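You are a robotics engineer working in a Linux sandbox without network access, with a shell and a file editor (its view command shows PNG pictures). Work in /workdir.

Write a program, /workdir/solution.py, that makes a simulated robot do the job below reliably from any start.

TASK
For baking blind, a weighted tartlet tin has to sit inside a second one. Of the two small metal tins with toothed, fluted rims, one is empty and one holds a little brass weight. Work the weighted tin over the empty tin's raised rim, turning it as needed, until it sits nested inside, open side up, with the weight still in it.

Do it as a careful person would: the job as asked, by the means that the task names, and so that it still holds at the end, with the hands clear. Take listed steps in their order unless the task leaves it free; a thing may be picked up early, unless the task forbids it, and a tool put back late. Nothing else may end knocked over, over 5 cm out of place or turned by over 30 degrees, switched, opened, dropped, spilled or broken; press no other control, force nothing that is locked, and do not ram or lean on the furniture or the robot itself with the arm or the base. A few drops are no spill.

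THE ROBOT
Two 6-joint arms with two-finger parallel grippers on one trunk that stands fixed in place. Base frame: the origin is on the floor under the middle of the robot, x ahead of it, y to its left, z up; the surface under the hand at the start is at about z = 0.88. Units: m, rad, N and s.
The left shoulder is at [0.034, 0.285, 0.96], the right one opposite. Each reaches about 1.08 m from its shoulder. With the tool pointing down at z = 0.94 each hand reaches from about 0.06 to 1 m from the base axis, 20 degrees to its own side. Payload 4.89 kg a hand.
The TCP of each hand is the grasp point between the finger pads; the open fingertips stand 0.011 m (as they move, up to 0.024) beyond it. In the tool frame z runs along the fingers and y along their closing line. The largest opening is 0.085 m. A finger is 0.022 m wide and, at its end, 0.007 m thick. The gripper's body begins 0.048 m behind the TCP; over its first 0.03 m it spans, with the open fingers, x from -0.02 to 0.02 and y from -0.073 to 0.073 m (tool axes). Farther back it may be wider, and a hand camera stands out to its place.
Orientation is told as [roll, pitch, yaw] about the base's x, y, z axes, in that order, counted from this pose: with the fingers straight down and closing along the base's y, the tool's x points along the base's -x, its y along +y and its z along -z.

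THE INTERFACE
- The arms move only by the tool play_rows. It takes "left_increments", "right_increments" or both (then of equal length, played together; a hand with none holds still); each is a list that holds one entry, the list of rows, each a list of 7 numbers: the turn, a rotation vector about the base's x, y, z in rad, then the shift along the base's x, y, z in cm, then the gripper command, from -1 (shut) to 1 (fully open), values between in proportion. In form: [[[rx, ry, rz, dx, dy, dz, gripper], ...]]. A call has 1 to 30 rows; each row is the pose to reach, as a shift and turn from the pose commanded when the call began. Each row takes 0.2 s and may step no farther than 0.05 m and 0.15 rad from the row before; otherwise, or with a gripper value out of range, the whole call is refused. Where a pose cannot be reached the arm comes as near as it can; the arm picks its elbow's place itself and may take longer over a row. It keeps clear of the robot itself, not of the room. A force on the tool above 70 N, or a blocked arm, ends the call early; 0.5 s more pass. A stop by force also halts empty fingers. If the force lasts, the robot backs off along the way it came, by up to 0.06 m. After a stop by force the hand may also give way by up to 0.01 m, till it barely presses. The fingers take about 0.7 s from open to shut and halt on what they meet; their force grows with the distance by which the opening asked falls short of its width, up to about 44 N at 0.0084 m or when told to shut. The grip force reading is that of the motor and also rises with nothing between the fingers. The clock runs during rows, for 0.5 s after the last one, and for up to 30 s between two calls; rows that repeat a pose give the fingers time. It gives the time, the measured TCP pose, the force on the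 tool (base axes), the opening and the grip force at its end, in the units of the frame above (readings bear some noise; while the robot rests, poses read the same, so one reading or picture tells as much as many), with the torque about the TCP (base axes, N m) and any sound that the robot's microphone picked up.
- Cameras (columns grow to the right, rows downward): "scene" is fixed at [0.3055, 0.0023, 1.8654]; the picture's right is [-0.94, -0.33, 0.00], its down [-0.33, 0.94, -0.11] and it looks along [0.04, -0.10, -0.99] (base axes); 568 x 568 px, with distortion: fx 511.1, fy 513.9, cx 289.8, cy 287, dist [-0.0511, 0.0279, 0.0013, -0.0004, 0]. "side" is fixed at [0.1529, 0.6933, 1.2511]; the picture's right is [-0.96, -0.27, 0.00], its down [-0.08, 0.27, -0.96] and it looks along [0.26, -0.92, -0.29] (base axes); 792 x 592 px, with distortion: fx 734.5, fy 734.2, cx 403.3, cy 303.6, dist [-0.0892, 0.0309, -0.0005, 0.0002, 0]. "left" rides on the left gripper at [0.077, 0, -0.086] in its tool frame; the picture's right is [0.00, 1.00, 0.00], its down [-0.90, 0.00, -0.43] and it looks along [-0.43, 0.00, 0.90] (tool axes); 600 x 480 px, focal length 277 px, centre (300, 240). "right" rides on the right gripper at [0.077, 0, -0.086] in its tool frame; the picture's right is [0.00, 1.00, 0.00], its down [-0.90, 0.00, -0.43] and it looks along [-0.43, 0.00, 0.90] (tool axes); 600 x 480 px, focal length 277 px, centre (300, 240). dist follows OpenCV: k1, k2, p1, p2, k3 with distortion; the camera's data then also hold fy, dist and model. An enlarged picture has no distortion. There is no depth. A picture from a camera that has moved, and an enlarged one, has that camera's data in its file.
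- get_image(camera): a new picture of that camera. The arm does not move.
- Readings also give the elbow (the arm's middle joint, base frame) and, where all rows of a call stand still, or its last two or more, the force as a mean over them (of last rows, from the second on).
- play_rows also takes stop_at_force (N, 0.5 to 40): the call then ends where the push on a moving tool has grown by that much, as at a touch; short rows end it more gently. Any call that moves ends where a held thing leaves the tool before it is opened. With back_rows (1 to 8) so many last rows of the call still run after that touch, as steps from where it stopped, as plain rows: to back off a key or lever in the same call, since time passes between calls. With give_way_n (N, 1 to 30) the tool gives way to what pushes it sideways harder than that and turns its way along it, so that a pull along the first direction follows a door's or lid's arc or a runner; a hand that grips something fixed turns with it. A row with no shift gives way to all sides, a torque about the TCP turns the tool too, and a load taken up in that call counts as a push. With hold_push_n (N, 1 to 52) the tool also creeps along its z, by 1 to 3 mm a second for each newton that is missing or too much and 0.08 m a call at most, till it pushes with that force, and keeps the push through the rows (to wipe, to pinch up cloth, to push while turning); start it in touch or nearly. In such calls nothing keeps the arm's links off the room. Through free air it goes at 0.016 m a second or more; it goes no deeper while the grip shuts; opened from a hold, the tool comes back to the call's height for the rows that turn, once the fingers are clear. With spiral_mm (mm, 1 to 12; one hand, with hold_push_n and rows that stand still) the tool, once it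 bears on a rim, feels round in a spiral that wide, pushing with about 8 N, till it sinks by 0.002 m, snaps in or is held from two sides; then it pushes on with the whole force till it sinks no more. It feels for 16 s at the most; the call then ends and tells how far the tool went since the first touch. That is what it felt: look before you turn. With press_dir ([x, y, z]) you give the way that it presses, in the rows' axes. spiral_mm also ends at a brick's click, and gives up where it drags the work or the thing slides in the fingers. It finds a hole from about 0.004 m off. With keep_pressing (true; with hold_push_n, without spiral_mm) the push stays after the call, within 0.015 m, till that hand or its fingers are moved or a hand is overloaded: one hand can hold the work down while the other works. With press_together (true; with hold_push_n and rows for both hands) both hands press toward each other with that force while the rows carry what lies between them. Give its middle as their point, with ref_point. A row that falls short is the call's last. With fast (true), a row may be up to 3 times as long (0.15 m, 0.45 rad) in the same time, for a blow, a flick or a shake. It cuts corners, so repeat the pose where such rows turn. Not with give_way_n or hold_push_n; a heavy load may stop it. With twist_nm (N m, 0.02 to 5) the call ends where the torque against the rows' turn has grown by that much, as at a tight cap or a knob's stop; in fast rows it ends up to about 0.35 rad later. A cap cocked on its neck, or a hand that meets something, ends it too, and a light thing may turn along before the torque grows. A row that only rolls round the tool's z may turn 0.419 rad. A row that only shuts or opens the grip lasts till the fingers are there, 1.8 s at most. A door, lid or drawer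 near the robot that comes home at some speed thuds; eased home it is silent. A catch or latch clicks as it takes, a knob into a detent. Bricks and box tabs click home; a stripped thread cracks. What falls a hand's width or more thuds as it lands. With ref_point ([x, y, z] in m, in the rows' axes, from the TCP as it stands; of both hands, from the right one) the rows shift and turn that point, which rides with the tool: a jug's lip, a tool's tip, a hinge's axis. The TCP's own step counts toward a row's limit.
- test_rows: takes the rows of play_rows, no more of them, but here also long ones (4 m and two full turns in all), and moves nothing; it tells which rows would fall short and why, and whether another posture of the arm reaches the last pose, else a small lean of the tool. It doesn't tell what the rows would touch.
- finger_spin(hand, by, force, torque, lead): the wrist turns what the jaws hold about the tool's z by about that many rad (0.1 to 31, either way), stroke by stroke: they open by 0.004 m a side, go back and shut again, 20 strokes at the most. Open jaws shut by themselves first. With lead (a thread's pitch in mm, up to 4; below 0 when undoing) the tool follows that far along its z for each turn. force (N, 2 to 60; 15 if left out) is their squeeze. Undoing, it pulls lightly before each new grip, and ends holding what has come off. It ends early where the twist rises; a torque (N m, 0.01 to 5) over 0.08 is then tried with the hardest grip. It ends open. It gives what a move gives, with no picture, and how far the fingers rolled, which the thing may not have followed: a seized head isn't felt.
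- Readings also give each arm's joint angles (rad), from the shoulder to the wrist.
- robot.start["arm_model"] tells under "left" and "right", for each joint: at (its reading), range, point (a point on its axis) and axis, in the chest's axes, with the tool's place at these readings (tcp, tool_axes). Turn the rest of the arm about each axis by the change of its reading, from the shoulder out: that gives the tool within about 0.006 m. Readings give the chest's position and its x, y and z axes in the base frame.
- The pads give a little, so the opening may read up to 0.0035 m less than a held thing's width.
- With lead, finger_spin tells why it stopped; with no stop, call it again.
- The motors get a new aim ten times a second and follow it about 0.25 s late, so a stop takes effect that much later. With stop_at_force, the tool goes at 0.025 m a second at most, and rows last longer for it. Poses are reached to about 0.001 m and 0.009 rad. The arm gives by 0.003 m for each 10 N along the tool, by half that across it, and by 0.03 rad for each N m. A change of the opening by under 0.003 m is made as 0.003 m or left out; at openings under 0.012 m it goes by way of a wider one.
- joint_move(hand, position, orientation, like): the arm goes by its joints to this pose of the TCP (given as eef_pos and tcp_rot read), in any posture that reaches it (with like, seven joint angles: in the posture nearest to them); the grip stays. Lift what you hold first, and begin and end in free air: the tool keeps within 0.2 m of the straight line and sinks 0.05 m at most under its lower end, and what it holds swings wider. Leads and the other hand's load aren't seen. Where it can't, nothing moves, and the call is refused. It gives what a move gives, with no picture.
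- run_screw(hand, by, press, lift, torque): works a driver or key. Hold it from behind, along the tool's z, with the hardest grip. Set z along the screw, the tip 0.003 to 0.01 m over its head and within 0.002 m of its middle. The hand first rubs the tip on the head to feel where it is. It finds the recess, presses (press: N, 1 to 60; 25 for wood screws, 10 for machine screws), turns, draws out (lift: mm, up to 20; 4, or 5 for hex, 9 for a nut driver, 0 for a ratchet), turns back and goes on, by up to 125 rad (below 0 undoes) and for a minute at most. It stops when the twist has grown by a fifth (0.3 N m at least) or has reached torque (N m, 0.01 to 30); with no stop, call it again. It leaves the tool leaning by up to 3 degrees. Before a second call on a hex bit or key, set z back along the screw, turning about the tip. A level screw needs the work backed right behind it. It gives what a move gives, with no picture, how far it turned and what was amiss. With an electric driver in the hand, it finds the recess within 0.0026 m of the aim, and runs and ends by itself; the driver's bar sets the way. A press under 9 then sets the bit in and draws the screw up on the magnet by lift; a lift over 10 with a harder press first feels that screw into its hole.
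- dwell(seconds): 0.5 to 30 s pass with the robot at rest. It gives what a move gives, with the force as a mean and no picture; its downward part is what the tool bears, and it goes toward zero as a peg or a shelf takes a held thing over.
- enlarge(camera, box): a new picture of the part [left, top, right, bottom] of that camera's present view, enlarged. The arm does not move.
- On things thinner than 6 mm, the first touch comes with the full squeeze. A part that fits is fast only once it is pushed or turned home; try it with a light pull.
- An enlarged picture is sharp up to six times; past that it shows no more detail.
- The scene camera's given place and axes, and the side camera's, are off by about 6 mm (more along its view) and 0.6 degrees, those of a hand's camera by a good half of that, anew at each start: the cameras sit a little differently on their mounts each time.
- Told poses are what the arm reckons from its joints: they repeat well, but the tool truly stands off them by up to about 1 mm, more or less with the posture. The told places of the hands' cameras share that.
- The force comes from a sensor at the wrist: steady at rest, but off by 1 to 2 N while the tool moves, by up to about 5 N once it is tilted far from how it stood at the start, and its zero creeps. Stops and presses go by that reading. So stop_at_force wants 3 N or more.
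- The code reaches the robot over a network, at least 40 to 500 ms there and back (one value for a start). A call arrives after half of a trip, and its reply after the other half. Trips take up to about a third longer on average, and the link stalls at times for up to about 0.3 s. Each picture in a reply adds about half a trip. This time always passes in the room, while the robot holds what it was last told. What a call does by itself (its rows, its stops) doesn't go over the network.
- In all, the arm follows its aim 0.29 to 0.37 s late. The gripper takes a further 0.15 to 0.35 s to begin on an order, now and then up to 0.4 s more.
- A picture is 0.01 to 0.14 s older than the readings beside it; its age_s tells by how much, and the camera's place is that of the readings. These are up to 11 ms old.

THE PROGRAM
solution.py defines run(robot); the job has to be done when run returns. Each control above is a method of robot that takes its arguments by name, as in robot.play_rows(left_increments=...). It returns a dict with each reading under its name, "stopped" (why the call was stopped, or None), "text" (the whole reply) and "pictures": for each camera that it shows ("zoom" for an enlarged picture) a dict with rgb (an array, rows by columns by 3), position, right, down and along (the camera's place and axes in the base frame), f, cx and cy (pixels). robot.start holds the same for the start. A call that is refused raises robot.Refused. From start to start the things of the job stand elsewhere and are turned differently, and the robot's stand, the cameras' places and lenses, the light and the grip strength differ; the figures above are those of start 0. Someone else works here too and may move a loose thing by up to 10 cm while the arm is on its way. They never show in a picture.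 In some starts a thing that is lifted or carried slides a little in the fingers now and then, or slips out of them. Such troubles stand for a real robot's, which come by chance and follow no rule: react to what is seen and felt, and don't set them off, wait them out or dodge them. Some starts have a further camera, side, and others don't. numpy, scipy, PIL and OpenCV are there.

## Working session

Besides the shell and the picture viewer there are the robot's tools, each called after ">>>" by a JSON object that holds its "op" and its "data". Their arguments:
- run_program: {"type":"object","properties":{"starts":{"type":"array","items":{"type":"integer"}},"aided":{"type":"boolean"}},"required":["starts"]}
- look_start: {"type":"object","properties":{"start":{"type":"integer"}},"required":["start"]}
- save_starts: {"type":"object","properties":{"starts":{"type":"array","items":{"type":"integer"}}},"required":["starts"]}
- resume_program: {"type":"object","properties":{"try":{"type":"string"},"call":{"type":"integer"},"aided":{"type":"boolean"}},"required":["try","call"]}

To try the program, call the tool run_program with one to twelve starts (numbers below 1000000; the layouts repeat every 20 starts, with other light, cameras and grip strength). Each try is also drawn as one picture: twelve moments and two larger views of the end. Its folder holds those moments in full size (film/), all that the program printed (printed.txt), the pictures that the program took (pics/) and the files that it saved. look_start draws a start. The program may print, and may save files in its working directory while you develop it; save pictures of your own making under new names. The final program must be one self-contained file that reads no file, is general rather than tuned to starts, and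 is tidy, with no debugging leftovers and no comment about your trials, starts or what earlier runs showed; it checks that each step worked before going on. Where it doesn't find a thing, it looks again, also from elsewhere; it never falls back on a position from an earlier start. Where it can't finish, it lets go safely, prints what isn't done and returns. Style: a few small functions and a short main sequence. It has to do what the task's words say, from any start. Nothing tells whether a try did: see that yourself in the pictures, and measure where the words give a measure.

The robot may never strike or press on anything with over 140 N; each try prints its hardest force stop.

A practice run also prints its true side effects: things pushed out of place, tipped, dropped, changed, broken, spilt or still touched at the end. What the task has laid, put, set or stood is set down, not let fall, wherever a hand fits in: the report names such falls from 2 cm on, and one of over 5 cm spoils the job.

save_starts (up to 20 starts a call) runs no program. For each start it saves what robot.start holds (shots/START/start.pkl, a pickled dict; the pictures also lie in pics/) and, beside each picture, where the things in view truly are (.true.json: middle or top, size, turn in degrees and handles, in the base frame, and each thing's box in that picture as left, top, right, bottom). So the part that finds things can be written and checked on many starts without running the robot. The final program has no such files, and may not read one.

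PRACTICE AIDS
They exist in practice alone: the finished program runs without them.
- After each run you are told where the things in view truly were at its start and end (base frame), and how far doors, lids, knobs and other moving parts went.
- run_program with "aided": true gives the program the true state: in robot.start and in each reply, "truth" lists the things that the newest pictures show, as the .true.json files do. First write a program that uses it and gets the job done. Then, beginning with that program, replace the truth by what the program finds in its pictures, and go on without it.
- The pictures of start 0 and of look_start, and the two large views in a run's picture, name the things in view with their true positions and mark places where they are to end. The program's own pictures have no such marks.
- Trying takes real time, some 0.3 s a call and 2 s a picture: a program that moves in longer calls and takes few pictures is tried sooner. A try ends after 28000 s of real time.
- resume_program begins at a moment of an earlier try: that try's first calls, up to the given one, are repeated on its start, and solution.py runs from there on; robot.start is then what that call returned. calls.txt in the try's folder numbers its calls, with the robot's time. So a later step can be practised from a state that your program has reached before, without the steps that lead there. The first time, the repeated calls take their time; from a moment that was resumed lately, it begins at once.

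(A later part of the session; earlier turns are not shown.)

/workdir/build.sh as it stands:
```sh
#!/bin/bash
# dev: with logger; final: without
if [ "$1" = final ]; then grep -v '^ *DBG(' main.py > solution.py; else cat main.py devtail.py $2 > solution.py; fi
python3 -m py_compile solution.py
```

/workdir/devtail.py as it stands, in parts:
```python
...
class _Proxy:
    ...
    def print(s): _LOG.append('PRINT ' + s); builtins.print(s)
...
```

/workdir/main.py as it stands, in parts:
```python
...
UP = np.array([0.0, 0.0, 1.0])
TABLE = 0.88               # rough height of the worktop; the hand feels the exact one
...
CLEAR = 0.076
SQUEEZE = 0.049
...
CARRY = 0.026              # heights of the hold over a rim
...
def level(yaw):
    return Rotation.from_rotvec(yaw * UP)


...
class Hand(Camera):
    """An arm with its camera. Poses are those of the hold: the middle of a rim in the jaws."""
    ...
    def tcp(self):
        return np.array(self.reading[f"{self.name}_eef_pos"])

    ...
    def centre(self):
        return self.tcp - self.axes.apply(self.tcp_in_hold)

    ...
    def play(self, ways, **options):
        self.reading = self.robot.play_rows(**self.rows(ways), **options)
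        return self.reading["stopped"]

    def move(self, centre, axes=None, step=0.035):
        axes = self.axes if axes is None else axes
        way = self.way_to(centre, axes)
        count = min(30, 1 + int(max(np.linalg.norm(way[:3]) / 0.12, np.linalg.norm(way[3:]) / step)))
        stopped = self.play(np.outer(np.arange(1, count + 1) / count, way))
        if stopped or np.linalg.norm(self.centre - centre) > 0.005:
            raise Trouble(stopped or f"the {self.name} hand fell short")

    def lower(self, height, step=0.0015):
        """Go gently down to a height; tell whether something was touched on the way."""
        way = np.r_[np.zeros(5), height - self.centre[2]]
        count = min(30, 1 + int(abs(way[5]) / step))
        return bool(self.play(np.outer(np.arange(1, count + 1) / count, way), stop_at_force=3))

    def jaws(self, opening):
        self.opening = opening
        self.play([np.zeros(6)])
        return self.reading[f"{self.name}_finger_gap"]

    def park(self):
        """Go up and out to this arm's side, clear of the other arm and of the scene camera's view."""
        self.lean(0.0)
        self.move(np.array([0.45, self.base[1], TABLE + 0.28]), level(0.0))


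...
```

```bash
cd /workdir && cat runs/009_start21/log.txt | cut -c1-260; ls runs
```

```text
1 l t1.9 [0.4497, 0.4198, 1.169] r[-0. -0.  0.] Fz0.4 g0.0851/0.0  
      TRUE (884,35,889 y165 t0) (947,-33,889 y-149 t0)
2 r t4.4 [0.4493, -0.4203, 1.1692] r[ 0. -0.  0.] Fz-0.2 g0.0851/0.1  
3 get_image scene
4 enlarge scene
   fit [ 0.9368 -0.0265  0.9122] ph1.5 t[0.7 0.5] sh1.00 s0.98 g0.49 b0.000 covFalse
5 enlarge scene
   fit [0.8748 0.0413 0.9132] ph15.0 t[0.8 0.8] sh1.00 s0.98 g0.44 b0.058 covFalse
6 get_image scene
7 enlarge scene
   fit [ 0.9369 -0.0265  0.912 ] ph1.5 t[0.7 0.4] sh1.00 s0.98 g0.49 b0.000 covFalse
8 test_rows 
9 test_rows 
10 test_rows 
   hand right lean 25 heading 24
11 r t16.3 [0.8734, 0.0375, 0.9908] r[ -0. -25.  54.] Fz-0.4 g0.0851/0.2  
      TRUE (884,35,889 y165 t0) (947,-33,889 y-149 t0) (884,35,893 y135 t0)
12 get_image right
13 enlarge right
   fit [0.887  0.0376 0.8958] ph14.9 t[ 0.1 -0.1] sh1.00 s0.97 g0.44 b0.069 covFalse
14 r t21.1 [0.8828, 0.0382, 0.9872] r[  0. -25.  -6.] Fz0.1 g0.0851/0.1  
15 get_image right
16 enlarge right
   fit [0.8869 0.0338 0.8962] ph15.0 t[-0.3 -0.2] sh1.00 s0.96 g0.40 b0.072 covFalse
17 r t26.0 [0.8827, 0.0329, 0.987] r[ -0. -25.  24.] Fz0.3 g0.0851/0.0  
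18 get_image right
19 enlarge right
   fit [0.8881 0.0357 0.8958] ph14.9 t[-0.1 -0.3] sh1.00 s0.97 g0.43 b0.073 covFalse
   calib [ 0.8837  0.0357 -0.0024  0.0017  0.0034] misfit 0.0006
20 r t29.4 [0.8797, 0.0342, 0.9448] r[ -0. -25.  15.] Fz0.3 g0.0851/0.1  
21 get_image right
22 enlarge right
   fit [0.8835 0.0359 0.8977] ph14.8 t[-0.3 -0.2] sh1.00 s0.97 g0.48 b0.084 covFalse
23 r t37.6 [0.8796, 0.0344, 0.8946] r[ -0. -25.  15.] Fz1.0 g0.0851/0.4 ['stop_at_force'] stopped in row 26 (right hand): the force on the tool changed by as much as was asked; the commanded pose now 
   touch -0.0148
24 r t39.0 [0.8796, 0.0344, 0.9464] r[ -0. -25.  15.] Fz-0.5 g0.0851/0.0  
25 r t40.3 [0.8792, 0.0355, 0.9473] r[ -0. -25.  15.] Fz-0.6 g0.0851/0.0  
26 get_image right
27 enlarge right
   fit [0.8833 0.0356 0.9003] ph14.9 t[-0.2 -0.3] sh1.00 s0.97 g0.44 b0.089 covFalse
28 r t43.7 [0.8792, 0.0347, 0.925] r[ -0. -25.  15.] Fz0.0 g0.0851/0.1  
29 r t46.6 [0.8791, 0.0348, 0.911] r[ -0. -25.  15.] Fz0.1 g0.0851/0.0 ['stop_at_force'] 
30 r t48.5 [0.88, 0.0344, 0.911] r[  0. -25.  15.] Fz-0.1 g0.0488/0.0  stopped in row 1 (right hand): the held thing left the tool; the commanded pose is now the measured one
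      TRUE (889,25,889 y156 t0) (947,-33,889 y-149 t0) (889,26,893 y127 t0)
31 r t50.2 [0.8799, 0.0346, 0.9112] r[  0. -25.  15.] Fz-0.2 g0.0851/0.0  
      TRUE (888,14,889 y154 t0) (947,-33,889 y-149 t0) (888,17,893 y125 t0)
32 r t52.2 [0.8799, 0.0325, 0.924] r[ -1. -25.  45.] Fz-0.7 g0.0851/0.1  
33 r t55.1 [0.8806, 0.0326, 0.9116] r[ -1. -25.  45.] Fz-0.2 g0.0851/0.1 ['stop_at_force'] 
34 r t57.0 [0.8795, 0.0323, 0.9122] r[ -1. -25.  45.] Fz0.0 g0.0492/0.1  
      TRUE (887,21,889 y154 t0) (947,-33,889 y-149 t0) (893,23,893 y120 t0)
35 r t58.8 [0.8795, 0.0323, 0.9122] r[ -1. -25.  45.] Fz-0.4 g0.0851/0.0  
      TRUE (892,15,889 y152 t0) (947,-33,889 y-149 t0) (897,17,893 y119 t0)
36 r t60.9 [0.8795, 0.0322, 0.9992] r[ -1. -25.  45.] Fz-0.3 g0.0851/0.0  
37 r t65.7 [0.4504, -0.4198, 1.1692] r[ 0. -1. -0.] Fz-0.7 g0.0851/0.1  
      TRUE (892,15,889 y152 t0) (947,-33,889 y-149 t0)
PRINT Trouble: the jaws found no firm hold on the rim
38 get_image scene
39 enlarge scene
   fit [ 0.9369 -0.0266  0.912 ] ph1.5 t[0.6 0.4] sh1.00 s0.98 g0.43 b0.000 covFalse
40 enlarge scene
   fit [0.8829 0.021  0.9125] ph2.5 t[0.5 0.4] sh1.00 s0.97 g0.40 b0.120 covFalse
41 get_image scene
42 enlarge scene
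   fit [ 0.9371 -0.0267  0.9114] ph1.5 t[0.6 0.3] sh1.00 s0.98 g0.44 b0.000 covFalse
43 test_rows 
44 test_rows 
45 test_rows 
   hand right lean 25 heading 24
46 r t77.7 [0.8791, 0.0181, 1.0008] r[ -0. -25.  24.] Fz-0.3 g0.0851/0.0  
      TRUE (892,15,889 y152 t0) (947,-33,889 y-149 t0) (897,17,893 y119 t0)
47 get_image right
48 enlarge right
   fit [0.8915 0.0155 0.901 ] ph2.2 t[-0.3 -0.3] sh1.00 s0.97 g0.36 b0.075 covFalse
49 r t81.8 [0.8878, 0.0142, 0.947] r[ -1. -25.  33.] Fz-0.2 g0.0851/0.1  
50 get_image right
51 enlarge right
   fit [0.8916 0.015  0.9003] ph2.6 t[ 0.1 -0.2] sh1.00 s0.96 g0.41 b0.080 covFalse
52 r t85.3 [0.8881, 0.0125, 0.924] r[  0. -25.  32.] Fz-0.4 g0.0851/0.1  
53 r t88.2 [0.8881, 0.0125, 0.9121] r[  0. -25.  32.] Fz0.0 g0.0851/0.1 ['stop_at_force'] 
54 r t90.6 [0.8881, 0.0124, 0.9122] r[  0. -25.  32.] Fz-0.1 g0.0573/23.6  
55 r t92.2 [0.8875, 0.0132, 0.9356] r[  0. -25.  32.] Fz-0.6 g0.0573/23.8  
      TRUE (892,16,912 y152 t0) (947,-33,889 y-149 t0) (897,18,916 y119 t0)
56 get_image right
57 enlarge right
   fit [0.8927 0.0165 0.9228] ph2.1 t[0.1 0.1] sh1.00 s0.77 g0.42 b0.107 covFalse
58 r t96.9 [0.9326, -0.0304, 0.9365] r[  0. -25.  32.] Fz-0.2 g0.046/0.1  stopped in row 4 (right hand): the held thing left the tool; the commanded pose is now the measured one
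      TRUE (926,-19,907 y152 t0) (948,-33,889 y-148 t0) (932,-19,911 y117 t0)
59 r t98.8 [0.9329, -0.0305, 1.0001] r[  0. -25.  32.] Fz-0.7 g0.0488/0.1  
60 r t103.6 [0.4494, -0.42, 1.1695] r[-0. -0.  0.] Fz-0.2 g0.0851/0.0  
      TRUE (926,-19,907 y152 t0) (948,-33,889 y-148 t0)
PRINT Trouble: stopped in row 4 (right hand): the held thing left the tool; the commanded pose is now the measured one
61 get_image scene
62 enlarge scene
   fit [ 0.9202 -0.015   0.9183] ph2.6 t[ 1.4 -3.3] sh1.00 s0.94 g0.18 b0.113 covFalse
63 get_image scene
64 enlarge scene
   fit [ 0.9192 -0.0142  0.9218] ph2.2 t[ 1.  -2.1] sh1.00 s0.93 g0.17 b0.110 covFalse
65 enlarge scene
66 enlarge scene
   fit [0.8986 0.3334 0.8734] ph4.7 t[-0.5 -0.7] sh0.88 s0.43 g0.00 b0.000 covFalse
67 enlarge scene
   fit [0.6331 0.1187 0.8797] ph28.5 t[2.9 2.6] sh1.00 s0.17 g0.04 b0.000 covFalse
68 enlarge scene
   fit [0.3751 0.0603 0.9147] ph13.4 t[ 1.1 -1.2] sh1.00 s0.26 g0.01 b0.001 covFalse
69 l t114.3 [0.3496, 0.1256, 1.1396] r[ 0. -0.  0.] Fz0.3 g0.0851/0.1  
70 get_image left
71 enlarge left
   fit [ 0.5405 -0.0241  0.8833] ph15.0 t[ 0.3 -0.7] sh1.00 s0.24 g0.01 b0.346 covFalse
72 enlarge left
   fit [ 0.5225 -0.2711  0.8905] ph17.1 t[-0.1  0.3] sh0.85 s0.26 g-0.01 b0.000 covFalse
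73 enlarge left
   fit [0.2122 0.0946 0.9108] ph4.5 t[ 0.  -7.6] sh0.80 s0.34 g0.01 b0.000 covFalse
74 enlarge left
   fit [ 0.6655 -0.1341  0.9001] ph27.3 t[0.3 0.2] sh0.99 s0.21 g0.02 b0.003 covFalse
75 enlarge left
   fit [0.6197 0.1221 0.8992] ph27.3 t[ 0.2 -0.7] sh1.00 s0.16 g0.03 b0.000 covFalse
76 l t123.5 [0.4505, 0.4206, 1.169] r[-0.  0.  0.] Fz0.0 g0.0851/0.1  
77 l t126.4 [0.5505, 0.1247, 1.1387] r[0. 0. 0.] Fz0.2 g0.0851/0.1  
78 get_image left
79 enlarge left
   fit [ 0.9316 -0.016   0.913 ] ph2.4 t[-0.5 -0.7] sh1.00 s0.93 g0.38 b0.108 covFalse
80 enlarge left
   fit [0.6961 0.4782 0.8824] ph4.0 t[0.7 0.3] sh1.00 s0.26 g0.03 b0.003 covFalse
81 enlarge left
   fit [0.7923 0.4574 0.9024] ph5.3 t[ 0.  -0.4] sh1.00 s0.27 g0.01 b0.029 covFalse
82 enlarge left
   fit [ 0.8148 -0.0863  0.8918] ph22.4 t[ 0.  -0.2] sh1.00 s0.18 g0.00 b0.000 covFalse
83 enlarge left
   fit [1.033  0.3334 0.8804] ph23.8 t[-0.2 -0.5] sh1.00 s0.30 g-0.01 b0.020 covFalse
84 l t135.8 [0.4494, 0.4203, 1.1696] r[-0. -0.  0.] Fz0.2 g0.0851/0.1  
85 l t140.4 [0.7502, 0.1272, 1.1393] r[ 0. -0.  0.] Fz0.0 g0.0851/0.1  
      TRUE (926,-19,907 y152 t0) (948,-33,889 y-148 t0) (932,-19,911 y117 t0)
86 get_image left
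87 enlarge left
   fit [1.1831 0.1351 0.9116] ph18.7 t[ 0.2 -0.3] sh1.00 s0.29 g-0.01 b0.151 covFalse
88 enlarge left
   fit [1.0201 0.437  0.8992] ph26.8 t[-0.   0.3] sh1.00 s0.29 g-0.01 b0.004 covFalse
89 enlarge left
   fit [0.8945 0.3973 0.9012] ph4.2 t[-1.2  0.6] sh0.89 s0.30 g-0.03 b0.280 covFalse
90 enlarge left
   fit [1.1044 0.1367 0.8736] ph17.5 t[-0.4  0.4] sh1.00 s0.23 g0.00 b0.000 covFalse
91 enlarge left
   fit [ 1.31   -0.051   0.8841] ph19.3 t[-0.2  0.5] sh1.00 s0.26 g-0.01 b0.043 covFalse
92 l t151.6 [0.45, 0.4189, 1.1688] r[-0.  0. -0.] Fz0.2 g0.0851/0.0  
      TRUE (926,-19,907 y152 t0) (948,-33,889 y-148 t0)
93 r t154.5 [0.3498, -0.1257, 1.1389] r[-0. -0.  0.] Fz0.0 g0.0851/0.1  
94 get_image right
95 enlarge right
   fit [ 0.7342 -0.5722  0.8821] ph28.4 t[-0.5  0.2] sh1.00 s0.21 g0.01 b0.033 covFalse
96 enlarge right
   fit [ 0.2094 -0.0941  0.9127] ph22.3 t[ 0.2 -2. ] sh0.77 s0.35 g0.00 b0.000 covFalse
97 enlarge right
   fit [ 0.5717 -0.303   0.8984] ph10.7 t[ 0.  -0.1] sh0.86 s0.23 g0.01 b0.000 covFalse
98 enlarge right
   fit [ 0.2069 -0.0925  0.8926] ph21.0 t[4.2 4.5] sh0.80 s0.36 g0.02 b0.000 covFalse
99 enlarge right
   fit [ 0.8523 -0.2322  0.9089] ph15.1 t[ 0.2 -0. ] sh1.00 s0.23 g0.03 b0.004 covFalse
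100 r t163.8 [0.4504, -0.4203, 1.17] r[1. 0. 0.] Fz-0.3 g0.0851/0.1  
101 r t167.5 [0.5505, -0.1267, 1.1381] r[0. 0. 0.] Fz0.0 g0.0851/0.1  
102 get_image right
103 enlarge right
   fit [ 0.9271 -0.0195  0.9181] ph1.9 t[-0.3 -0.7] sh0.95 s0.95 g0.38 b0.127 covFalse
104 enlarge right
   fit [ 0.7196 -0.2635  0.9174] ph11.5 t[0.4 0.3] sh1.00 s0.23 g0.01 b0.202 covFalse
105 enlarge right
   fit [ 1.0983 -0.6141  0.9038] ph26.2 t[ 0.1 -0.2] sh1.00 s0.25 g0.03 b0.001 covFalse
106 enlarge right
107 enlarge right
   fit [ 0.87   -0.4089  0.899 ] ph19.3 t[-0.3  0.2] sh1.00 s0.22 g0.03 b0.000 covFalse
108 r t177.4 [0.4503, -0.4197, 1.1696] r[0. 0. 0.] Fz-0.1 g0.0851/0.0  
109 r t182.0 [0.7495, -0.1263, 1.139] r[0. 0. 0.] Fz-0.7 g0.0851/0.0  
      TRUE (926,-19,907 y152 t0) (948,-33,889 y-148 t0) (932,-19,911 y117 t0)
110 get_image right
111 enlarge right
   fit [ 0.9278 -0.0191  0.9177] ph1.8 t[-0.5 -1. ] sh0.84 s0.86 g0.30 b0.099 covFalse
112 enlarge right
   fit [1.0463 0.1135 0.9149] ph1.0 t[ 1.  -0.9] sh1.00 s0.20 g0.02 b0.007 covFalse
113 enlarge right
   fit [1.0698 0.1935 0.8851] ph23.3 t[ 0. -0.] sh1.00 s0.30 g-0.10 b0.152 covFalse
114 enlarge right
   fit [ 0.8026 -0.4506  0.8974] ph16.4 t[ 1.3 -0.7] sh0.85 s0.28 g-0.02 b0.000 covFalse
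115 enlarge right
116 r t192.8 [0.4509, -0.4196, 1.1695] r[0. 0. 0.] Fz-0.6 g0.0851/0.1  
      TRUE (926,-19,907 y152 t0) (948,-33,889 y-148 t0)
PRINT Trouble: the empty tin is not to be seen
117 get_image scene
118 enlarge scene
   fit [ 0.9196 -0.0146  0.9203] ph2.6 t[ 1.8 -2.9] sh1.00 s0.94 g0.18 b0.114 covFalse
119 get_image scene
120 enlarge scene
   fit [ 0.92   -0.0149  0.9189] ph2.6 t[ 1.6 -3.1] sh1.00 s0.94 g0.17 b0.112 covFalse
121 enlarge scene
   fit [0.8949 0.3305 0.8871] ph3.2 t[0.4 0. ] sh0.87 s0.43 g0.01 b0.000 covFalse
122 enlarge scene
   fit [ 0.756  -0.6914  0.883 ] ph14.7 t[-0.2  0.3] sh0.83 s0.18 g0.00 b0.000 covFalse
123 enlarge scene
   fit [0.6323 0.1203 0.8915] ph29.0 t[6.3 2.6] sh1.00 s0.16 g0.03 b0.000 covFalse
124 enlarge scene
   fit [0.3746 0.0598 0.9133] ph14.8 t[0.7 0.1] sh1.00 s0.24 g0.01 b0.001 covFalse
125 l t203.4 [0.3496, 0.126, 1.1393] r[-0.  0. -0.] Fz-0.3 g0.0851/0.0  
126 get_image left
127 enlarge left
   fit [ 0.542  -0.0239  0.8801] ph11.2 t[-1.1  1. ] sh1.00 s0.24 g0.00 b0.348 covFalse
128 enlarge left
   fit [0.2122 0.096  0.9115] ph4.5 t[ 1.3 -1.8] sh0.81 s0.35 g0.01 b0.000 covFalse
129 enlarge left
   fit [ 0.6572 -0.1237  0.8998] ph18.5 t[-0.4 -0.1] sh1.00 s0.21 g-0.00 b0.000 covFalse
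130 enlarge left
131 enlarge left
   fit [0.613  0.1226 0.905 ] ph28.4 t[-0.3  0.6] sh1.00 s0.17 g0.03 b0.000 covFalse
132 l t212.6 [0.4501, 0.4204, 1.1685] r[-0.  0.  0.] Fz-0.2 g0.0851/0.0  
133 l t215.5 [0.5506, 0.1253, 1.1393] r[0. 0. 0.] Fz0.1 g0.0851/0.1  
134 get_image left
135 enlarge left
   fit [ 0.932  -0.016   0.9128] ph2.3 t[-0.6 -0.7] sh1.00 s0.93 g0.37 b0.109 covFalse
136 enlarge left
   fit [0.6972 0.4801 0.8805] ph5.8 t[0.4 0.2] sh1.00 s0.27 g0.02 b0.001 covFalse
137 enlarge left
   fit [0.7913 0.4568 0.9034] ph3.0 t[-0.9 -1. ] sh1.00 s0.27 g0.01 b0.030 covFalse
138 enlarge left
139 enlarge left
   fit [ 0.8702 -0.1259  0.8878] ph29.9 t[ 1.  -0.7] sh1.00 s0.20 g-0.00 b0.000 covFalse
140 l t224.9 [0.4502, 0.4201, 1.1687] r[-0. -0.  0.] Fz0.1 g0.0851/0.1  
141 l t228.6 [0.7497, 0.1255, 1.1396] r[-0. -0.  0.] Fz-0.3 g0.0851/0.0  
      TRUE (926,-19,907 y152 t0) (948,-33,889 y-148 t0) (932,-19,911 y117 t0)
142 get_image left
143 enlarge left
   fit [1.1021 0.1365 0.8756] ph18.9 t[0.3 0.4] sh1.00 s0.22 g0.00 b0.000 covFalse
144 enlarge left
   fit [0.8198 0.4677 0.8897] ph14.9 t[-0.5 -0.1] sh1.00 s0.22 g0.00 b0.000 covFalse
145 enlarge left
   fit [ 1.2624 -0.0382  0.9123] ph14.7 t[-0.2 -0.8] sh1.00 s0.25 g0.00 b0.049 covFalse
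146 enlarge left
   fit [ 0.9243 -0.0225  0.8831] ph3.7 t[ 1.7 -0.5] sh1.00 s0.54 g-0.15 b0.000 covFalse
147 enlarge left
   fit [ 1.1369 -0.2378  0.8981] ph22.5 t[0.1 0.5] sh1.00 s0.17 g0.02 b0.000 covFalse
148 l t238.9 [0.4502, 0.4204, 1.1688] r[ 0. -0.  0.] Fz0.1 g0.0851/0.0  
      TRUE (926,-19,907 y152 t0) (948,-33,889 y-148 t0)
149 r t241.8 [0.3494, -0.1257, 1.1391] r[-0.  0.  0.] Fz-0.3 g0.0851/0.0  
150 get_image right
151 enlarge right
   fit [ 0.8527 -0.2313  0.9056] ph30.0 t[0.3 0.1] sh1.00 s0.26 g0.04 b0.004 covFalse
152 enlarge right
   fit [ 0.6808 -0.5479  0.9109] ph12.3 t[ 0.1 -0.1] sh1.00 s0.21 g0.00 b0.336 covFalse
153 enlarge right
   fit [ 0.5683 -0.3056  0.8893] ph23.2 t[0.1 0.1] sh1.00 s0.23 g0.01 b0.000 covFalse
154 enlarge right
   fit [ 0.5965 -0.0417  0.8945] ph19.2 t[-0.5 -0.2] sh1.00 s0.33 g-0.06 b0.169 covFalse
155 enlarge right
   fit [ 0.2087 -0.0953  0.9167] ph18.3 t[ 0.2 -3.1] sh0.75 s0.36 g0.01 b0.000 covFalse
156 r t251.0 [0.4504, -0.4208, 1.1691] r[0. 0. 0.] Fz-0.2 g0.0851/0.0  
157 r t254.7 [0.5489, -0.1269, 1.1386] r[0. 0. 0.] Fz-0.3 g0.0851/0.0  
158 get_image right
159 enlarge right
   fit [ 0.9279 -0.0189  0.9172] ph2.0 t[-0.3 -0.8] sh0.94 s0.94 g0.38 b0.130 covFalse
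160 enlarge right
161 enlarge right
   fit [ 1.0816 -0.6     0.913 ] ph27.0 t[-1.1  0.5] sh1.00 s0.27 g0.03 b0.001 covFalse
162 enlarge right
   fit [ 0.7454 -0.2856  0.887 ] ph11.9 t[-1.2  0.5] sh1.00 s0.26 g0.03 b0.183 covFalse
163 enlarge right
   fit [ 0.8746 -0.4159  0.8883] ph7.5 t[0.3 0.1] sh1.00 s0.22 g0.02 b0.021 covFalse
164 r t265.0 [0.4509, -0.4194, 1.1694] r[0. 0. 0.] Fz-0.7 g0.0851/0.1  
165 r t269.5 [0.7498, -0.1263, 1.1396] r[ 0. -0.  0.] Fz-0.7 g0.0851/0.1  
      TRUE (926,-19,907 y152 t0) (948,-33,889 y-148 t0) (932,-19,911 y117 t0)
166 get_image right
167 enlarge right
   fit [ 0.9504 -0.0335  0.8988] ph2.2 t[ 0.5 -1. ] sh1.00 s0.57 g0.30 b0.119 covFalse
168 enlarge right
   fit [1.0882 0.132  0.8813] ph19.6 t[-0.2  0.4] sh1.00 s0.19 g0.03 b0.022 covFalse
169 enlarge right
   fit [1.0409 0.1724 0.9127] ph13.9 t[-0.4  0.8] sh0.94 s0.29 g-0.15 b0.002 covFalse
170 enlarge right
   fit [1.2716 0.0206 0.9088] ph23.0 t[0.5 0.1] sh1.00 s0.23 g0.01 b0.041 covFalse
171 enlarge right
172 r t280.4 [0.45, -0.4196, 1.1686] r[ 0. -0.  0.] Fz-0.6 g0.0851/0.1  
      TRUE (926,-19,907 y152 t0) (948,-33,889 y-148 t0)
PRINT Trouble: the empty tin is not to be seen
173 get_image scene
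174 enlarge scene
   fit [ 0.9202 -0.015   0.9183] ph2.6 t[ 1.4 -3.3] sh1.00 s0.94 g0.17 b0.113 covFalse
175 get_image scene
176 enlarge scene
   fit [ 0.9195 -0.0145  0.9207] ph2.6 t[ 1.7 -2.8] sh1.00 s0.94 g0.18 b0.112 covFalse
177 enlarge scene
   fit [ 0.7004 -0.6848  0.8849] ph25.4 t[0.5 0.3] sh0.99 s0.14 g-0.00 b0.000 covFalse
178 enlarge scene
   fit [0.8949 0.3308 0.8864] ph2.7 t[0.4 0.1] sh0.89 s0.43 g0.00 b0.000 covFalse
179 enlarge scene
   fit [0.6328 0.1186 0.8745] ph29.1 t[2.1 2. ] sh1.00 s0.16 g0.03 b0.000 covFalse
180 enlarge scene
   fit [0.3771 0.0609 0.9246] ph14.8 t[ 0.7 -1.2] sh1.00 s0.26 g0.01 b0.002 covFalse
181 l t290.8 [0.3492, 0.1261, 1.1395] r[0. 0. 0.] Fz0.2 g0.0851/0.1  
182 get_image left
183 enlarge left
   fit [ 0.5212 -0.268   0.8933] ph14.9 t[0.1 0.2] sh0.82 s0.28 g-0.01 b0.000 covFalse
184 enlarge left
   fit [ 0.5416 -0.0253  0.8802] ph15.8 t[ 0.7 -0.5] sh1.00 s0.25 g-0.00 b0.341 covFalse
185 enlarge left
   fit [0.2122 0.094  0.9108] ph0.8 t[ 0.5 -1.4] sh0.80 s0.34 g0.01 b0.000 covFalse
186 enlarge left
   fit [ 0.6656 -0.1238  0.8914] ph22.5 t[-0.1  0. ] sh1.00 s0.21 g-0.00 b0.000 covFalse
187 enlarge left
   fit [0.6262 0.1211 0.8922] ph0.7 t[ 0.  -0.7] sh1.00 s0.16 g0.03 b0.000 covFalse
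188 l t300.4 [0.4503, 0.4206, 1.1692] r[-1.  0.  0.] Fz0.1 g0.0851/0.0  
189 l t303.3 [0.5506, 0.1248, 1.1387] r[-0.  0.  0.] Fz0.4 g0.0851/0.0  
190 get_image left
191 enlarge left
   fit [ 0.9312 -0.016   0.9133] ph2.3 t[-0.6 -0.7] sh1.00 s0.93 g0.39 b0.107 covFalse
192 enlarge left
   fit [0.6925 0.4731 0.8876] ph3.8 t[-0.1  0.5] sh1.00 s0.27 g0.02 b0.003 covFalse
193 enlarge left
   fit [0.7929 0.4581 0.9017] ph5.0 t[-0.  -0.7] sh1.00 s0.27 g0.01 b0.029 covFalse
194 enlarge left
   fit [ 0.8522 -0.1189  0.9079] ph18.8 t[-0.2 -0.4] sh1.00 s0.21 g-0.00 b0.000 covFalse
195 enlarge left
   fit [1.0309 0.3399 0.8642] ph13.7 t[-0.2 -2.3] sh1.00 s0.43 g-0.03 b0.205 covFalse
196 l t312.8 [0.4494, 0.4208, 1.1694] r[-1. -0.  0.] Fz-0.3 g0.0851/0.2  
197 l t316.5 [0.7498, 0.125, 1.1395] r[ 0. -0.  0.] Fz-0.8 g0.0851/0.1  
      TRUE (926,-19,907 y152 t0) (948,-33,889 y-148 t0) (932,-19,911 y117 t0)
198 get_image left
199 enlarge left
   fit [ 0.9241 -0.0221  0.8831] ph4.3 t[ 1.  -1.1] sh1.00 s0.54 g-0.14 b0.000 covFalse
200 enlarge left
   fit [1.0952 0.1362 0.8814] ph17.9 t[-1.2  1.1] sh1.00 s0.22 g0.01 b0.000 covFalse
201 enlarge left
   fit [0.8132 0.4727 0.89  ] ph14.9 t[-1.1  1.3] sh1.00 s0.25 g0.01 b0.050 covFalse
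202 enlarge left
   fit [ 1.3068 -0.0539  0.8891] ph8.2 t[-0.4  0.2] sh1.00 s0.26 g0.01 b0.033 covFalse
203 enlarge left
   fit [0.8937 0.3966 0.9024] ph3.7 t[-0.5  0.7] sh0.89 s0.30 g-0.01 b0.281 covFalse
204 l t326.7 [0.4507, 0.4207, 1.1681] r[-0.  0.  0.] Fz-0.2 g0.0851/0.0  
      TRUE (926,-19,907 y152 t0) (948,-33,889 y-148 t0)
205 r t329.7 [0.35, -0.1255, 1.1387] r[-0. -0. -0.] Fz-0.2 g0.0851/0.1  
206 get_image right
207 enlarge right
   fit [ 0.5673 -0.304   0.8931] ph22.7 t[0.9 0.1] sh1.00 s0.23 g0.00 b0.000 covFalse
208 enlarge right
   fit [ 0.6989 -0.5691  0.8934] ph0.4 t[0.1 0.3] sh1.00 s0.22 g0.02 b0.390 covFalse
209 enlarge right
   fit [ 0.8689 -0.2358  0.8967] ph0.2 t[-0.1 -0. ] sh1.00 s0.22 g0.04 b0.004 covFalse
210 enlarge right
   fit [ 0.5916 -0.1071  0.9077] ph0.2 t[0.5 0.1] sh1.00 s0.25 g-0.01 b0.002 covFalse
211 enlarge right
   fit [ 0.2065 -0.0941  0.8939] ph15.1 t[-3.7 -0.8] sh0.81 s0.36 g-0.00 b0.000 covFalse
212 r t339.1 [0.4502, -0.4206, 1.1693] r[0. 0. 0.] Fz-0.8 g0.0851/0.1  
213 r t342.8 [0.5497, -0.1269, 1.1396] r[ 0.  0. -0.] Fz-0.4 g0.0851/0.1  
214 get_image right
215 enlarge right
   fit [ 0.9314 -0.0184  0.9152] ph2.2 t[ 0.2 -0.4] sh0.96 s0.91 g0.38 b0.129 covFalse
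216 enlarge right
217 enlarge right
   fit [ 0.8743 -0.4125  0.893 ] ph29.5 t[ 0.2 -0.1] sh1.00 s0.20 g0.03 b0.007 covFalse
218 enlarge right
   fit [ 1.0916 -0.6107  0.9133] ph11.6 t[ 0.1 -0.3] sh1.00 s0.26 g0.07 b0.000 covFalse
219 enlarge right
   fit [ 0.7406 -0.2826  0.8971] ph10.8 t[-1.8  0.2] sh1.00 s0.26 g0.03 b0.136 covFalse
220 r t352.9 [0.45, -0.4194, 1.1688] r[0. 0. 0.] Fz-0.6 g0.0851/0.1  
221 r t357.4 [0.7498, -0.1269, 1.1396] r[0. 0. 0.] Fz-1.2 g0.0851/0.1  
      TRUE (926,-19,907 y152 t0) (948,-33,889 y-148 t0) (932,-19,911 y117 t0)
222 get_image right
223 enlarge right
   fit [ 0.929  -0.0184  0.9162] ph2.0 t[ 0.2 -0.5] sh0.82 s0.85 g0.31 b0.099 covFalse
224 enlarge right
   fit [1.0617 0.1294 0.9013] ph29.0 t[0.4 0.7] sh1.00 s0.23 g0.01 b0.000 covFalse
225 enlarge right
   fit [1.0582 0.1856 0.8958] ph30.0 t[-0.9 -0.1] sh1.00 s0.24 g-0.10 b0.014 covFalse
226 enlarge right
   fit [ 1.0658 -0.408   0.9029] ph22.3 t[-0.1 -0.1] sh1.00 s0.22 g0.03 b0.002 covFalse
227 enlarge right
228 r t368.7 [0.451, -0.4194, 1.1681] r[-0.  0.  0.] Fz-0.5 g0.0851/0.1  
      TRUE (926,-19,907 y152 t0) (948,-33,889 y-148 t0)
PRINT Trouble: the empty tin is not to be seen
229 get_image scene
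230 enlarge scene
   fit [ 0.9194 -0.0145  0.9208] ph2.6 t[ 1.8 -2.8] sh1.00 s0.94 g0.18 b0.114 covFalse
231 get_image scene
232 enlarge scene
   fit [ 0.9201 -0.0149  0.9187] ph2.6 t[ 1.5 -3.2] sh1.00 s0.94 g0.18 b0.112 covFalse
233 enlarge scene
   fit [0.8948 0.3307 0.8868] ph2.8 t[ 0.8 -0. ] sh0.89 s0.42 g0.00 b0.000 covFalse
234 enlarge scene
   fit [ 0.6994 -0.6797  0.8908] ph27.1 t[1.7 0. ] sh0.97 s0.17 g-0.00 b0.000 covFalse
235 enlarge scene
   fit [0.3751 0.0604 0.9151] ph13.5 t[ 1.8 -0.7] sh1.00 s0.27 g0.01 b0.001 covFalse
236 enlarge scene
   fit [0.6331 0.1185 0.8793] ph29.0 t[5.1 1.5] sh1.00 s0.16 g0.04 b0.000 covFalse
237 l t379.4 [0.3493, 0.1261, 1.1392] r[0. 0. 0.] Fz0.0 g0.0851/0.1  
238 get_image left
239 enlarge left
   fit [ 0.5423 -0.0249  0.8797] ph11.2 t[-0.8  0.2] sh1.00 s0.25 g0.01 b0.328 covFalse
240 enlarge left
241 enlarge left
   fit [ 0.6485 -0.1143  0.909 ] ph19.1 t[-0.1  0.5] sh1.00 s0.20 g0.01 b0.000 covFalse
242 enlarge left
   fit [0.2103 0.091  0.8887] ph26.8 t[ 0.3 -2.7] sh0.95 s0.29 g0.00 b0.000 covFalse
243 enlarge left
   fit [0.619  0.1218 0.8999] ph28.5 t[0.5 0.1] sh1.00 s0.16 g0.03 b0.000 covFalse
244 l t388.8 [0.4502, 0.4201, 1.1699] r[-0.  0.  0.] Fz-0.2 g0.0851/0.0  
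245 l t392.5 [0.5501, 0.1264, 1.1387] r[-0.  0.  0.] Fz0.2 g0.0851/0.0  
246 get_image left
247 enlarge left
   fit [ 0.9307 -0.0154  0.9136] ph2.2 t[-0.5 -0.6] sh1.00 s0.93 g0.40 b0.107 covFalse
248 enlarge left
   fit [0.7011 0.4861 0.8754] ph3.3 t[2.2 0.4] sh1.00 s0.28 g0.03 b0.004 covFalse
249 enlarge left
   fit [0.7914 0.457  0.9034] ph4.3 t[-0.2 -0.4] sh1.00 s0.26 g0.01 b0.029 covFalse
250 enlarge left
   fit [ 0.8747 -0.1294  0.8818] ph0.7 t[ 0.8 -0.2] sh1.00 s0.19 g-0.01 b0.000 covFalse
251 enlarge left
252 l t402.7 [0.4502, 0.4191, 1.1694] r[-0.  0.  0.] Fz-0.3 g0.0851/0.2  
253 l t407.2 [0.7492, 0.1269, 1.1398] r[-0.  0.  0.] Fz-0.3 g0.0851/0.2  
      TRUE (926,-19,907 y152 t0) (948,-33,889 y-148 t0) (932,-19,911 y117 t0)
254 get_image left
255 enlarge left
   fit [0.8196 0.4691 0.8879] ph15.3 t[-0.7  0.5] sh0.97 s0.24 g0.01 b0.000 covFalse
256 enlarge left
   fit [1.1913 0.1339 0.9045] ph19.3 t[-0.7 -0.2] sh1.00 s0.26 g-0.01 b0.185 covFalse
257 enlarge left
   fit [ 1.2854 -0.0426  0.8979] ph18.5 t[ 0.4 -0.1] sh1.00 s0.23 g-0.00 b0.056 covFalse
258 enlarge left
   fit [1.0963 0.1362 0.8804] ph17.5 t[0.1 0.7] sh1.00 s0.23 g0.00 b0.000 covFalse
259 enlarge left
   fit [1.0197 0.4375 0.8989] ph26.0 t[0.7 0.8] sh1.00 s0.28 g-0.00 b0.003 covFalse
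260 l t418.0 [0.4508, 0.4196, 1.1677] r[0. 0. 0.] Fz-0.2 g0.0851/0.0  
      TRUE (926,-19,907 y152 t0) (948,-33,889 y-148 t0)
261 r t420.9 [0.3491, -0.1257, 1.1398] r[-0.  0.  0.] Fz0.0 g0.0851/0.0  
262 get_image right
263 enlarge right
   fit [ 0.7107 -0.5807  0.885 ] ph4.6 t[ 0.3 -0.2] sh1.00 s0.21 g0.01 b0.365 covFalse
264 enlarge right
   fit [ 0.8913 -0.2407  0.8821] ph0.6 t[0.7 0.1] sh1.00 s0.24 g0.03 b0.007 covFalse
265 enlarge right
   fit [ 0.5382 -0.2815  0.9008] ph15.8 t[ 2.3 -1.6] sh1.00 s0.24 g0.02 b0.172 covFalse
266 enlarge right
   fit [ 0.5901 -0.0425  0.9022] ph20.7 t[ 0.3 -0.6] sh1.00 s0.34 g-0.06 b0.157 covFalse
267 enlarge right
   fit [ 0.5989 -0.1054  0.8988] ph3.8 t[ 0.2 -0.4] sh1.00 s0.27 g0.00 b0.002 covFalse
268 r t430.1 [0.4502, -0.4205, 1.1687] r[ 0. -0.  0.] Fz0.3 g0.0851/0.0  
269 r t432.9 [0.5499, -0.125, 1.139] r[0. 0. 0.] Fz-0.1 g0.0851/0.1  
270 get_image right
271 enlarge right
   fit [ 0.9267 -0.0193  0.9181] ph1.9 t[-0.1 -0.7] sh0.94 s0.94 g0.37 b0.128 covFalse
272 enlarge right
   fit [ 1.0889 -0.6016  0.9136] ph26.6 t[-1.8 -0.3] sh1.00 s0.26 g0.04 b0.002 covFalse
273 enlarge right
274 enlarge right
   fit [ 0.7472 -0.2854  0.8892] ph15.9 t[-0.1 -1. ] sh1.00 s0.25 g0.02 b0.165 covFalse
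275 enlarge right
   fit [ 0.6213 -0.5067  0.882 ] ph16.0 t[ 1.1 -0.8] sh0.75 s0.31 g-0.00 b0.000 covFalse
276 r t442.4 [0.4502, -0.4207, 1.1695] r[ 0. -0.  0.] Fz-0.2 g0.0851/0.1  
277 r t446.1 [0.75, -0.1254, 1.1389] r[0. 0. 0.] Fz-0.6 g0.0851/0.0  
      TRUE (926,-19,907 y152 t0) (948,-33,889 y-148 t0) (932,-19,911 y117 t0)
278 get_image right
279 enlarge right
   fit [ 0.929  -0.0183  0.9162] ph1.8 t[-0.6 -1.1] sh0.88 s0.84 g0.29 b0.100 covFalse
280 enlarge right
   fit [1.0453 0.177  0.908 ] ph15.1 t[-0.2  0.9] sh1.00 s0.27 g-0.11 b0.007 covFalse
281 enlarge right
   fit [1.0545 0.1178 0.9094] ph0.1 t[0.  0.4] sh1.00 s0.23 g0.02 b0.004 covFalse
282 enlarge right
   fit [ 1.2634 -0.2317  0.8998] ph0.3 t[0.4 0.4] sh1.00 s0.26 g0.03 b0.003 covFalse
283 enlarge right
   fit [ 0.8014 -0.4463  0.9023] ph16.9 t[-0.1 -0.8] sh0.89 s0.28 g-0.01 b0.000 covFalse
284 r t456.1 [0.4494, -0.421, 1.1688] r[ 0. -0.  0.] Fz-0.4 g0.0851/0.0  
      TRUE (926,-19,907 y152 t0) (948,-33,889 y-148 t0)
PRINT Trouble: the empty tin is not to be seen
PRINT Not done: the weighted tin is not nested in the empty one.
002_start0
003_start0
004_start0
005_start0
006_start0
007_start1
008_start1
008_start10
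008_start14
008_start17
008_start2
008_start3
008_start4
008_start5
008_start6
008_start7
008_start8
008_start9
009_start21
009_start25
```

```bash
cd /workdir && cp main.py main_v1.py && cat > exp_tips.py <<'EOF'


def _run(robot):
    hands = [Hand(robot, "left"), Hand(robot, "right")]
    for h in hands: h.park()
    h = hands[0]
    for lean in (0, 25):
        h.lean(np.radians(lean))
        for gap in (0.085, 0.076, 0.066, 0.057):
            h.opening = gap
            h.move(np.array([0.45, 0.28, TABLE + 0.02]), level(0.0))
            h.jaws(gap)
            f0 = robot.dwell(seconds=0.5)["left_force"][2]
            h.lower(TABLE - 0.008, 0.001)
            out = [f"lean {lean} gap {gap} stop {1000*(h.tcp[2]-TABLE):.1f}/{h.reading['left_force'][2]-f0:.1f}"]
            for k in range(5):
                h.play([np.r_[0,0,0,0,0,-0.0006]]*3)
                out.append(f"{1000*(h.tcp[2]-TABLE):.1f}/{h.reading['left_force'][2]-f0:.1f}")
            print(' '.join(out))
            h.move(np.array([0.45, 0.28, TABLE + 0.04]), level(0.0))
EOF
./build.sh dev exp_tips.py; python3 - <<'EOF'
import json,glob
import numpy as np
for s in range(20):
    f=sorted(glob.glob(f'/workdir/shots/{s}/pics/*scene*.true.json'))
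    T=json.load(open(f[0]))
    T=T['things'] if isinstance(T,dict) else T
    if s==0: print(T[0])
    print(s,' | '.join(f"{t['name'][-14:]} {np.round(t.get('centre',t.get('top')),2)[:2]} {np.round(t['size'],2) if 'tartlet' not in t['name'] else ''}" for t in T if max(t['size'])<0.5 and 'twenty' not in t['name'])[:330])
EOF
```

```text
{'name': 'fluted tartlet tin', 'centre': [0.35, 0.1, 0.889], 'size': [0.066, 0.057, 0.018], 'yaw': 120.0, 'tilt': 0, 'foot_top_z': [0.88, 0.898], 'box': [239, 375, 275, 412]}Traceback (most recent call last):
  File "<stdin>", line 8, in <module>
  File "<stdin>", line 8, in <genexpr>
KeyError: 'size'
```

>>> {"op": "run_program", "data": {"starts": [0], "aided": true}}

```text
start 0: the program ran to its end; ended at 130 s after 82 calls; force stops 0; side effects: none; picture: runs/010_start0/film.png
truly, at the start (base frame, m): fluted tartlet tin middle [0.35, 0.1, 0.889], turned 120.0 degrees; fluted tartlet tin middle [0.417, -0.137, 0.889], turned -121.0 degrees; dial middle [0.57, -0.45, 0.928], turned to 0.0 degrees (shut 0.0, open 355.0); kitchen timer middle [0.57, -0.45, 0.897], turned -90.0 degrees; rice jug middle [0.708, -0.43, 0.925], turned -180.0 degrees; pudding basin middle [0.58, -0.19, 0.908], turned 90.0 degrees; lettuce leaf middle [0.588, 0.29, 0.912], turned 145.0 degrees; apple middle [0.583, 0.094, 0.909], turned 91.0 degrees; five hundred gram weight middle [0.75, -0.22, 0.906], turned -90.0 degrees; lettuce leaf middle [0.608, 0.3, 0.905], turned 120.0 degrees; salad bowl middle [0.61, 0.3, 0.91], turned 90.0 degrees; lettuce leaf middle [0.61, 0.3, 0.893], turned 90.0 degrees; two hundred gram weight middle [0.75, -0.158, 0.899], turned -90.0 degrees; twenty gram weight middle [0.35, 0.1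, 0.893], turned 90.0 degrees; onion middle [0.586, -0.034, 0.91], turned 90.0 degrees; right balance pan middle [0.91, -0.215, 0.999], turned to -0.0 degrees (shut -12.0, open 12.0)
truly, at the end (base frame, m): fluted tartlet tin middle [0.35, 0.1, 0.889], turned 120.0 degrees; fluted tartlet tin middle [0.417, -0.137, 0.889], turned -121.0 degrees; lettuce leaf middle [0.588, 0.29, 0.912], turned 145.0 degrees; lettuce leaf middle [0.608, 0.3, 0.905], turned 120.0 degrees; salad bowl middle [0.61, 0.3, 0.91], turned 90.0 degrees; lettuce leaf middle [0.61, 0.3, 0.893], turned 90.0 degrees; sponge middle [0.515, 0.47, 0.895]; twenty gram weight middle [0.35, 0.1, 0.893], turned 90.0 degrees; apple middle [0.583, 0.094, 0.909], turned 91.0 degrees; dial middle [0.57, -0.45, 0.928], turned to 0.0 degrees (shut 0.0, open 355.0); kitchen timer middle [0.57, -0.45, 0.897], turned -90.0 degrees; onion middle [0.586, -0.034, 0.91], turned 90.0 degrees; churn crank middle [0.649, 0.571, 0.99], turned to -0.1 degrees (shut 0.0, open 360.0); butter churn middle [0.65, 0.58, 0.98], turned -90.0 degrees; rice jug middle [0.708, -0.43, 0.925], turned -180.0 degrees; pudding basin middle [0.58, -0.19, 0.908], turned 90.0 degrees
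truly, parts that move: dial turns from 0 (shut) to 355 (open) degrees: 0 at the start, 0 to 0 on the way, 0 at the end; right balance pan turns from -12 (shut) to 12 (open) degrees: -0 at the start, -0 to -0 on the way, -0 at the end; churn crank turns from 0 (shut) to 360 (open) degrees: -0.1 at the start, -0.1 to -0.1 on the way, -0.1 at the end; nutcracker lever turns from -95 (shut) to 3 (open) degrees: -95 at the start, -95 to -95 on the way, -95 at the end
lean 0 gap 0.085 stop 11.1/0.3 11.1/0.1 11.0/2.6 10.9/5.6 10.9/5.5 10.9/8.2
lean 0 gap 0.076 stop 14.5/1.2 14.4/3.1 14.4/3.1 14.3/5.9 14.3/5.6 14.2/8.7
lean 0 gap 0.066 stop 17.4/0.7 17.3/2.7 17.3/2.7 17.3/5.7 17.3/5.7 17.2/8.1
lean 0 gap 0.057 stop 19.9/-0.3 19.8/1.9 19.8/2.2 19.8/4.6 19.8/4.7 19.7/7.4
lean 25 gap 0.085 stop 14.7/0.0 14.6/2.1 14.6/2.4 14.6/5.1 14.6/5.1 14.6/7.5
lean 25 gap 0.076 stop 17.7/0.4 17.6/2.7 17.6/2.7 17.6/5.2 17.6/5.3 17.5/7.6
lean 25 gap 0.066 stop 20.5/0.1 20.4/2.1 20.4/2.3 20.4/4.8 20.4/4.7 20.3/7.1
lean 25 gap 0.057 stop 22.5/0.4 22.5/2.7 22.5/2.7 22.4/5.6 22.4/5.3 22.4/7.6
```

```bash
cd /workdir && cat > exp_seat.py <<'EOF'


def _run(robot):
    global TIP_REACH, GRIP_DEPTH
    TIP_REACH, GRIP_DEPTH = 0.0199, 0.0065
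    hands = [Hand(robot, "left"), Hand(robot, "right")]
    for h in hands: h.park()
    h = hands[0]
    def truth():
        T = robot.get_image(camera="left")["truth"]; T = T['things'] if isinstance(T, dict) else T
        T = [t for t in T if 'tartlet' in t['name']]
        return [(np.array(t['centre']) + 0.009 * UP, t['yaw'], t['tilt']) for t in T]
    T0 = robot.start["truth"]; T0 = T0['things'] if isinstance(T0, dict) else T0
    (w, wy, _), (e, ey, _) = [(np.array(t['centre']) + 0.009 * UP, t['yaw'], 0) for t in T0 if 'tartlet' in t['name']][:2]
    wrap = lambda a: np.radians((a + 30) % 60 - 30)
    h.move(w + 0.08 * UP, level(wrap(wy)))
    for off in (0, 30, 0, 15, 30, 5, 25):
        h.move(w + 0.02 * UP, level(wrap(wy)))
        h.move(w, level(wrap(wy)), step=0.005)
        g = h.jaws(SQUEEZE)
        h.move(np.r_[w[:2], 0.898 + CARRY], step=0.008)
        yaw = wrap(ey + off)
        h.move(e + CARRY * UP, level(yaw), step=0.02)
        h.move(e + 0.02 * UP, level(yaw), step=0.02)
        (w, wy, _), (e, ey, _) = truth()
        h.play([np.r_[0, 0, 0, (e - w)[:2], 0]] * 2)
        h.lower(e[2], 0.001)
        z1 = h.centre[2]
        beats, fade = np.arange(1, 17), np.r_[np.linspace(1, 0, 14), 0, 0]
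        rub = np.column_stack([0 * beats, 0 * beats, 0.04 * np.sin(0.7 * beats), 0.0012 * np.sin(beats), 0.0012 * np.cos(beats), 0 * beats])
        h.play(rub * fade[:, None], hold_push_n=5)
        z2 = h.centre[2]
        (w, wy, _), (e, ey, _) = truth()
        d1 = w - e
        h.jaws(CLEAR)
        h.move(h.centre + 0.03 * UP, step=0.008)
        (w, wy, wt), (e, ey, _) = truth()
        print(f"off {off} gap {g} touch {1000*(z1-e[2]):.1f} rub {1000*(z2-e[2]):.1f} held {(1000*d1).round(1)} free {(1000*(w-e)).round(1)} dyaw {(wy-ey+30)%60-30:.0f} tilt {wt}")
EOF
./build.sh dev exp_seat.py; python3 - <<'EOF'
import json,glob
import numpy as np
for s in range(20):
    f=sorted(glob.glob(f'/workdir/shots/{s}/pics/*scene*.true.json'))
    T=json.load(open(f[0]))
    T=T['things'] if isinstance(T,dict) else T
    tins=[np.array(t['centre']) for t in T if 'tartlet' in t['name']]
    out=[]
    for t in T:
        if 'tartlet' in t['name'] or 'twenty' in t['name'] or 'size' not in t or 'centre' not in t: continue
        d=min(np.linalg.norm((np.array(t['centre'])-c)[:2]) for c in tins)-max(t['size'][:2])/2
        if d<0.15: out.append(f"{t['name'][-8:]} {t['centre'][0]:.2f},{t['centre'][1]:.2f} d{d*1000:.0f} h{t['size'][2]*1000:.0f}")
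    print(s,[tuple(c[:2].round(2).tolist()) for c in tins],' | '.join(out))
EOF
```

```text
0 [(0.35, 0.1), (0.42, -0.14)] ng basin 0.58,-0.19 d101 h56
1 [(0.88, 0.04), (0.95, -0.03)] 
2 [(0.4, 0.1), (0.42, -0.13)] 
3 [(0.4, 0.15), (0.44, 0.04)] 
4 [(0.35, 0.1), (0.34, -0.19)] 
5 [(0.4, 0.1), (0.4, -0.14)] 
6 [(0.35, 0.1), (0.28, -0.2)] 
7 [(0.35, 0.1), (0.35, -0.12)] 
8 [(0.35, 0.1), (0.43, -0.12)] ng basin 0.58,-0.19 d99 h56 | onion 0.59,-0.03 d146 h62
9 [(0.35, 0.15), (0.33, -0.02)] 
10 [(0.35, 0.1), (0.41, 0.0)] onion 0.59,-0.03 d144 h62
11 [(0.4, 0.1), (0.48, -0.08)] ng basin 0.63,-0.19 d111 h56 | onion 0.64,-0.03 d129 h62
12 [(0.4, 0.15), (0.32, -0.14)] 
13 [(0.4, 0.15), (0.32, -0.16)] 
14 [(0.4, 0.15), (0.47, -0.16)] ng basin 0.63,-0.14 d89 h56
15 [(0.4, 0.15), (0.46, -0.0)] ng basin 0.63,-0.14 d147 h56 | onion 0.64,0.02 d143 h62
16 [(0.4, 0.15), (0.46, -0.14)] ng basin 0.63,-0.14 d96 h56
17 [(0.81, 0.11), (0.94, -0.12)] 
18 [(0.4, 0.15), (0.48, -0.1)] ng basin 0.63,-0.14 d89 h56
19 [(0.4, 0.1), (0.45, -0.05)] 
```

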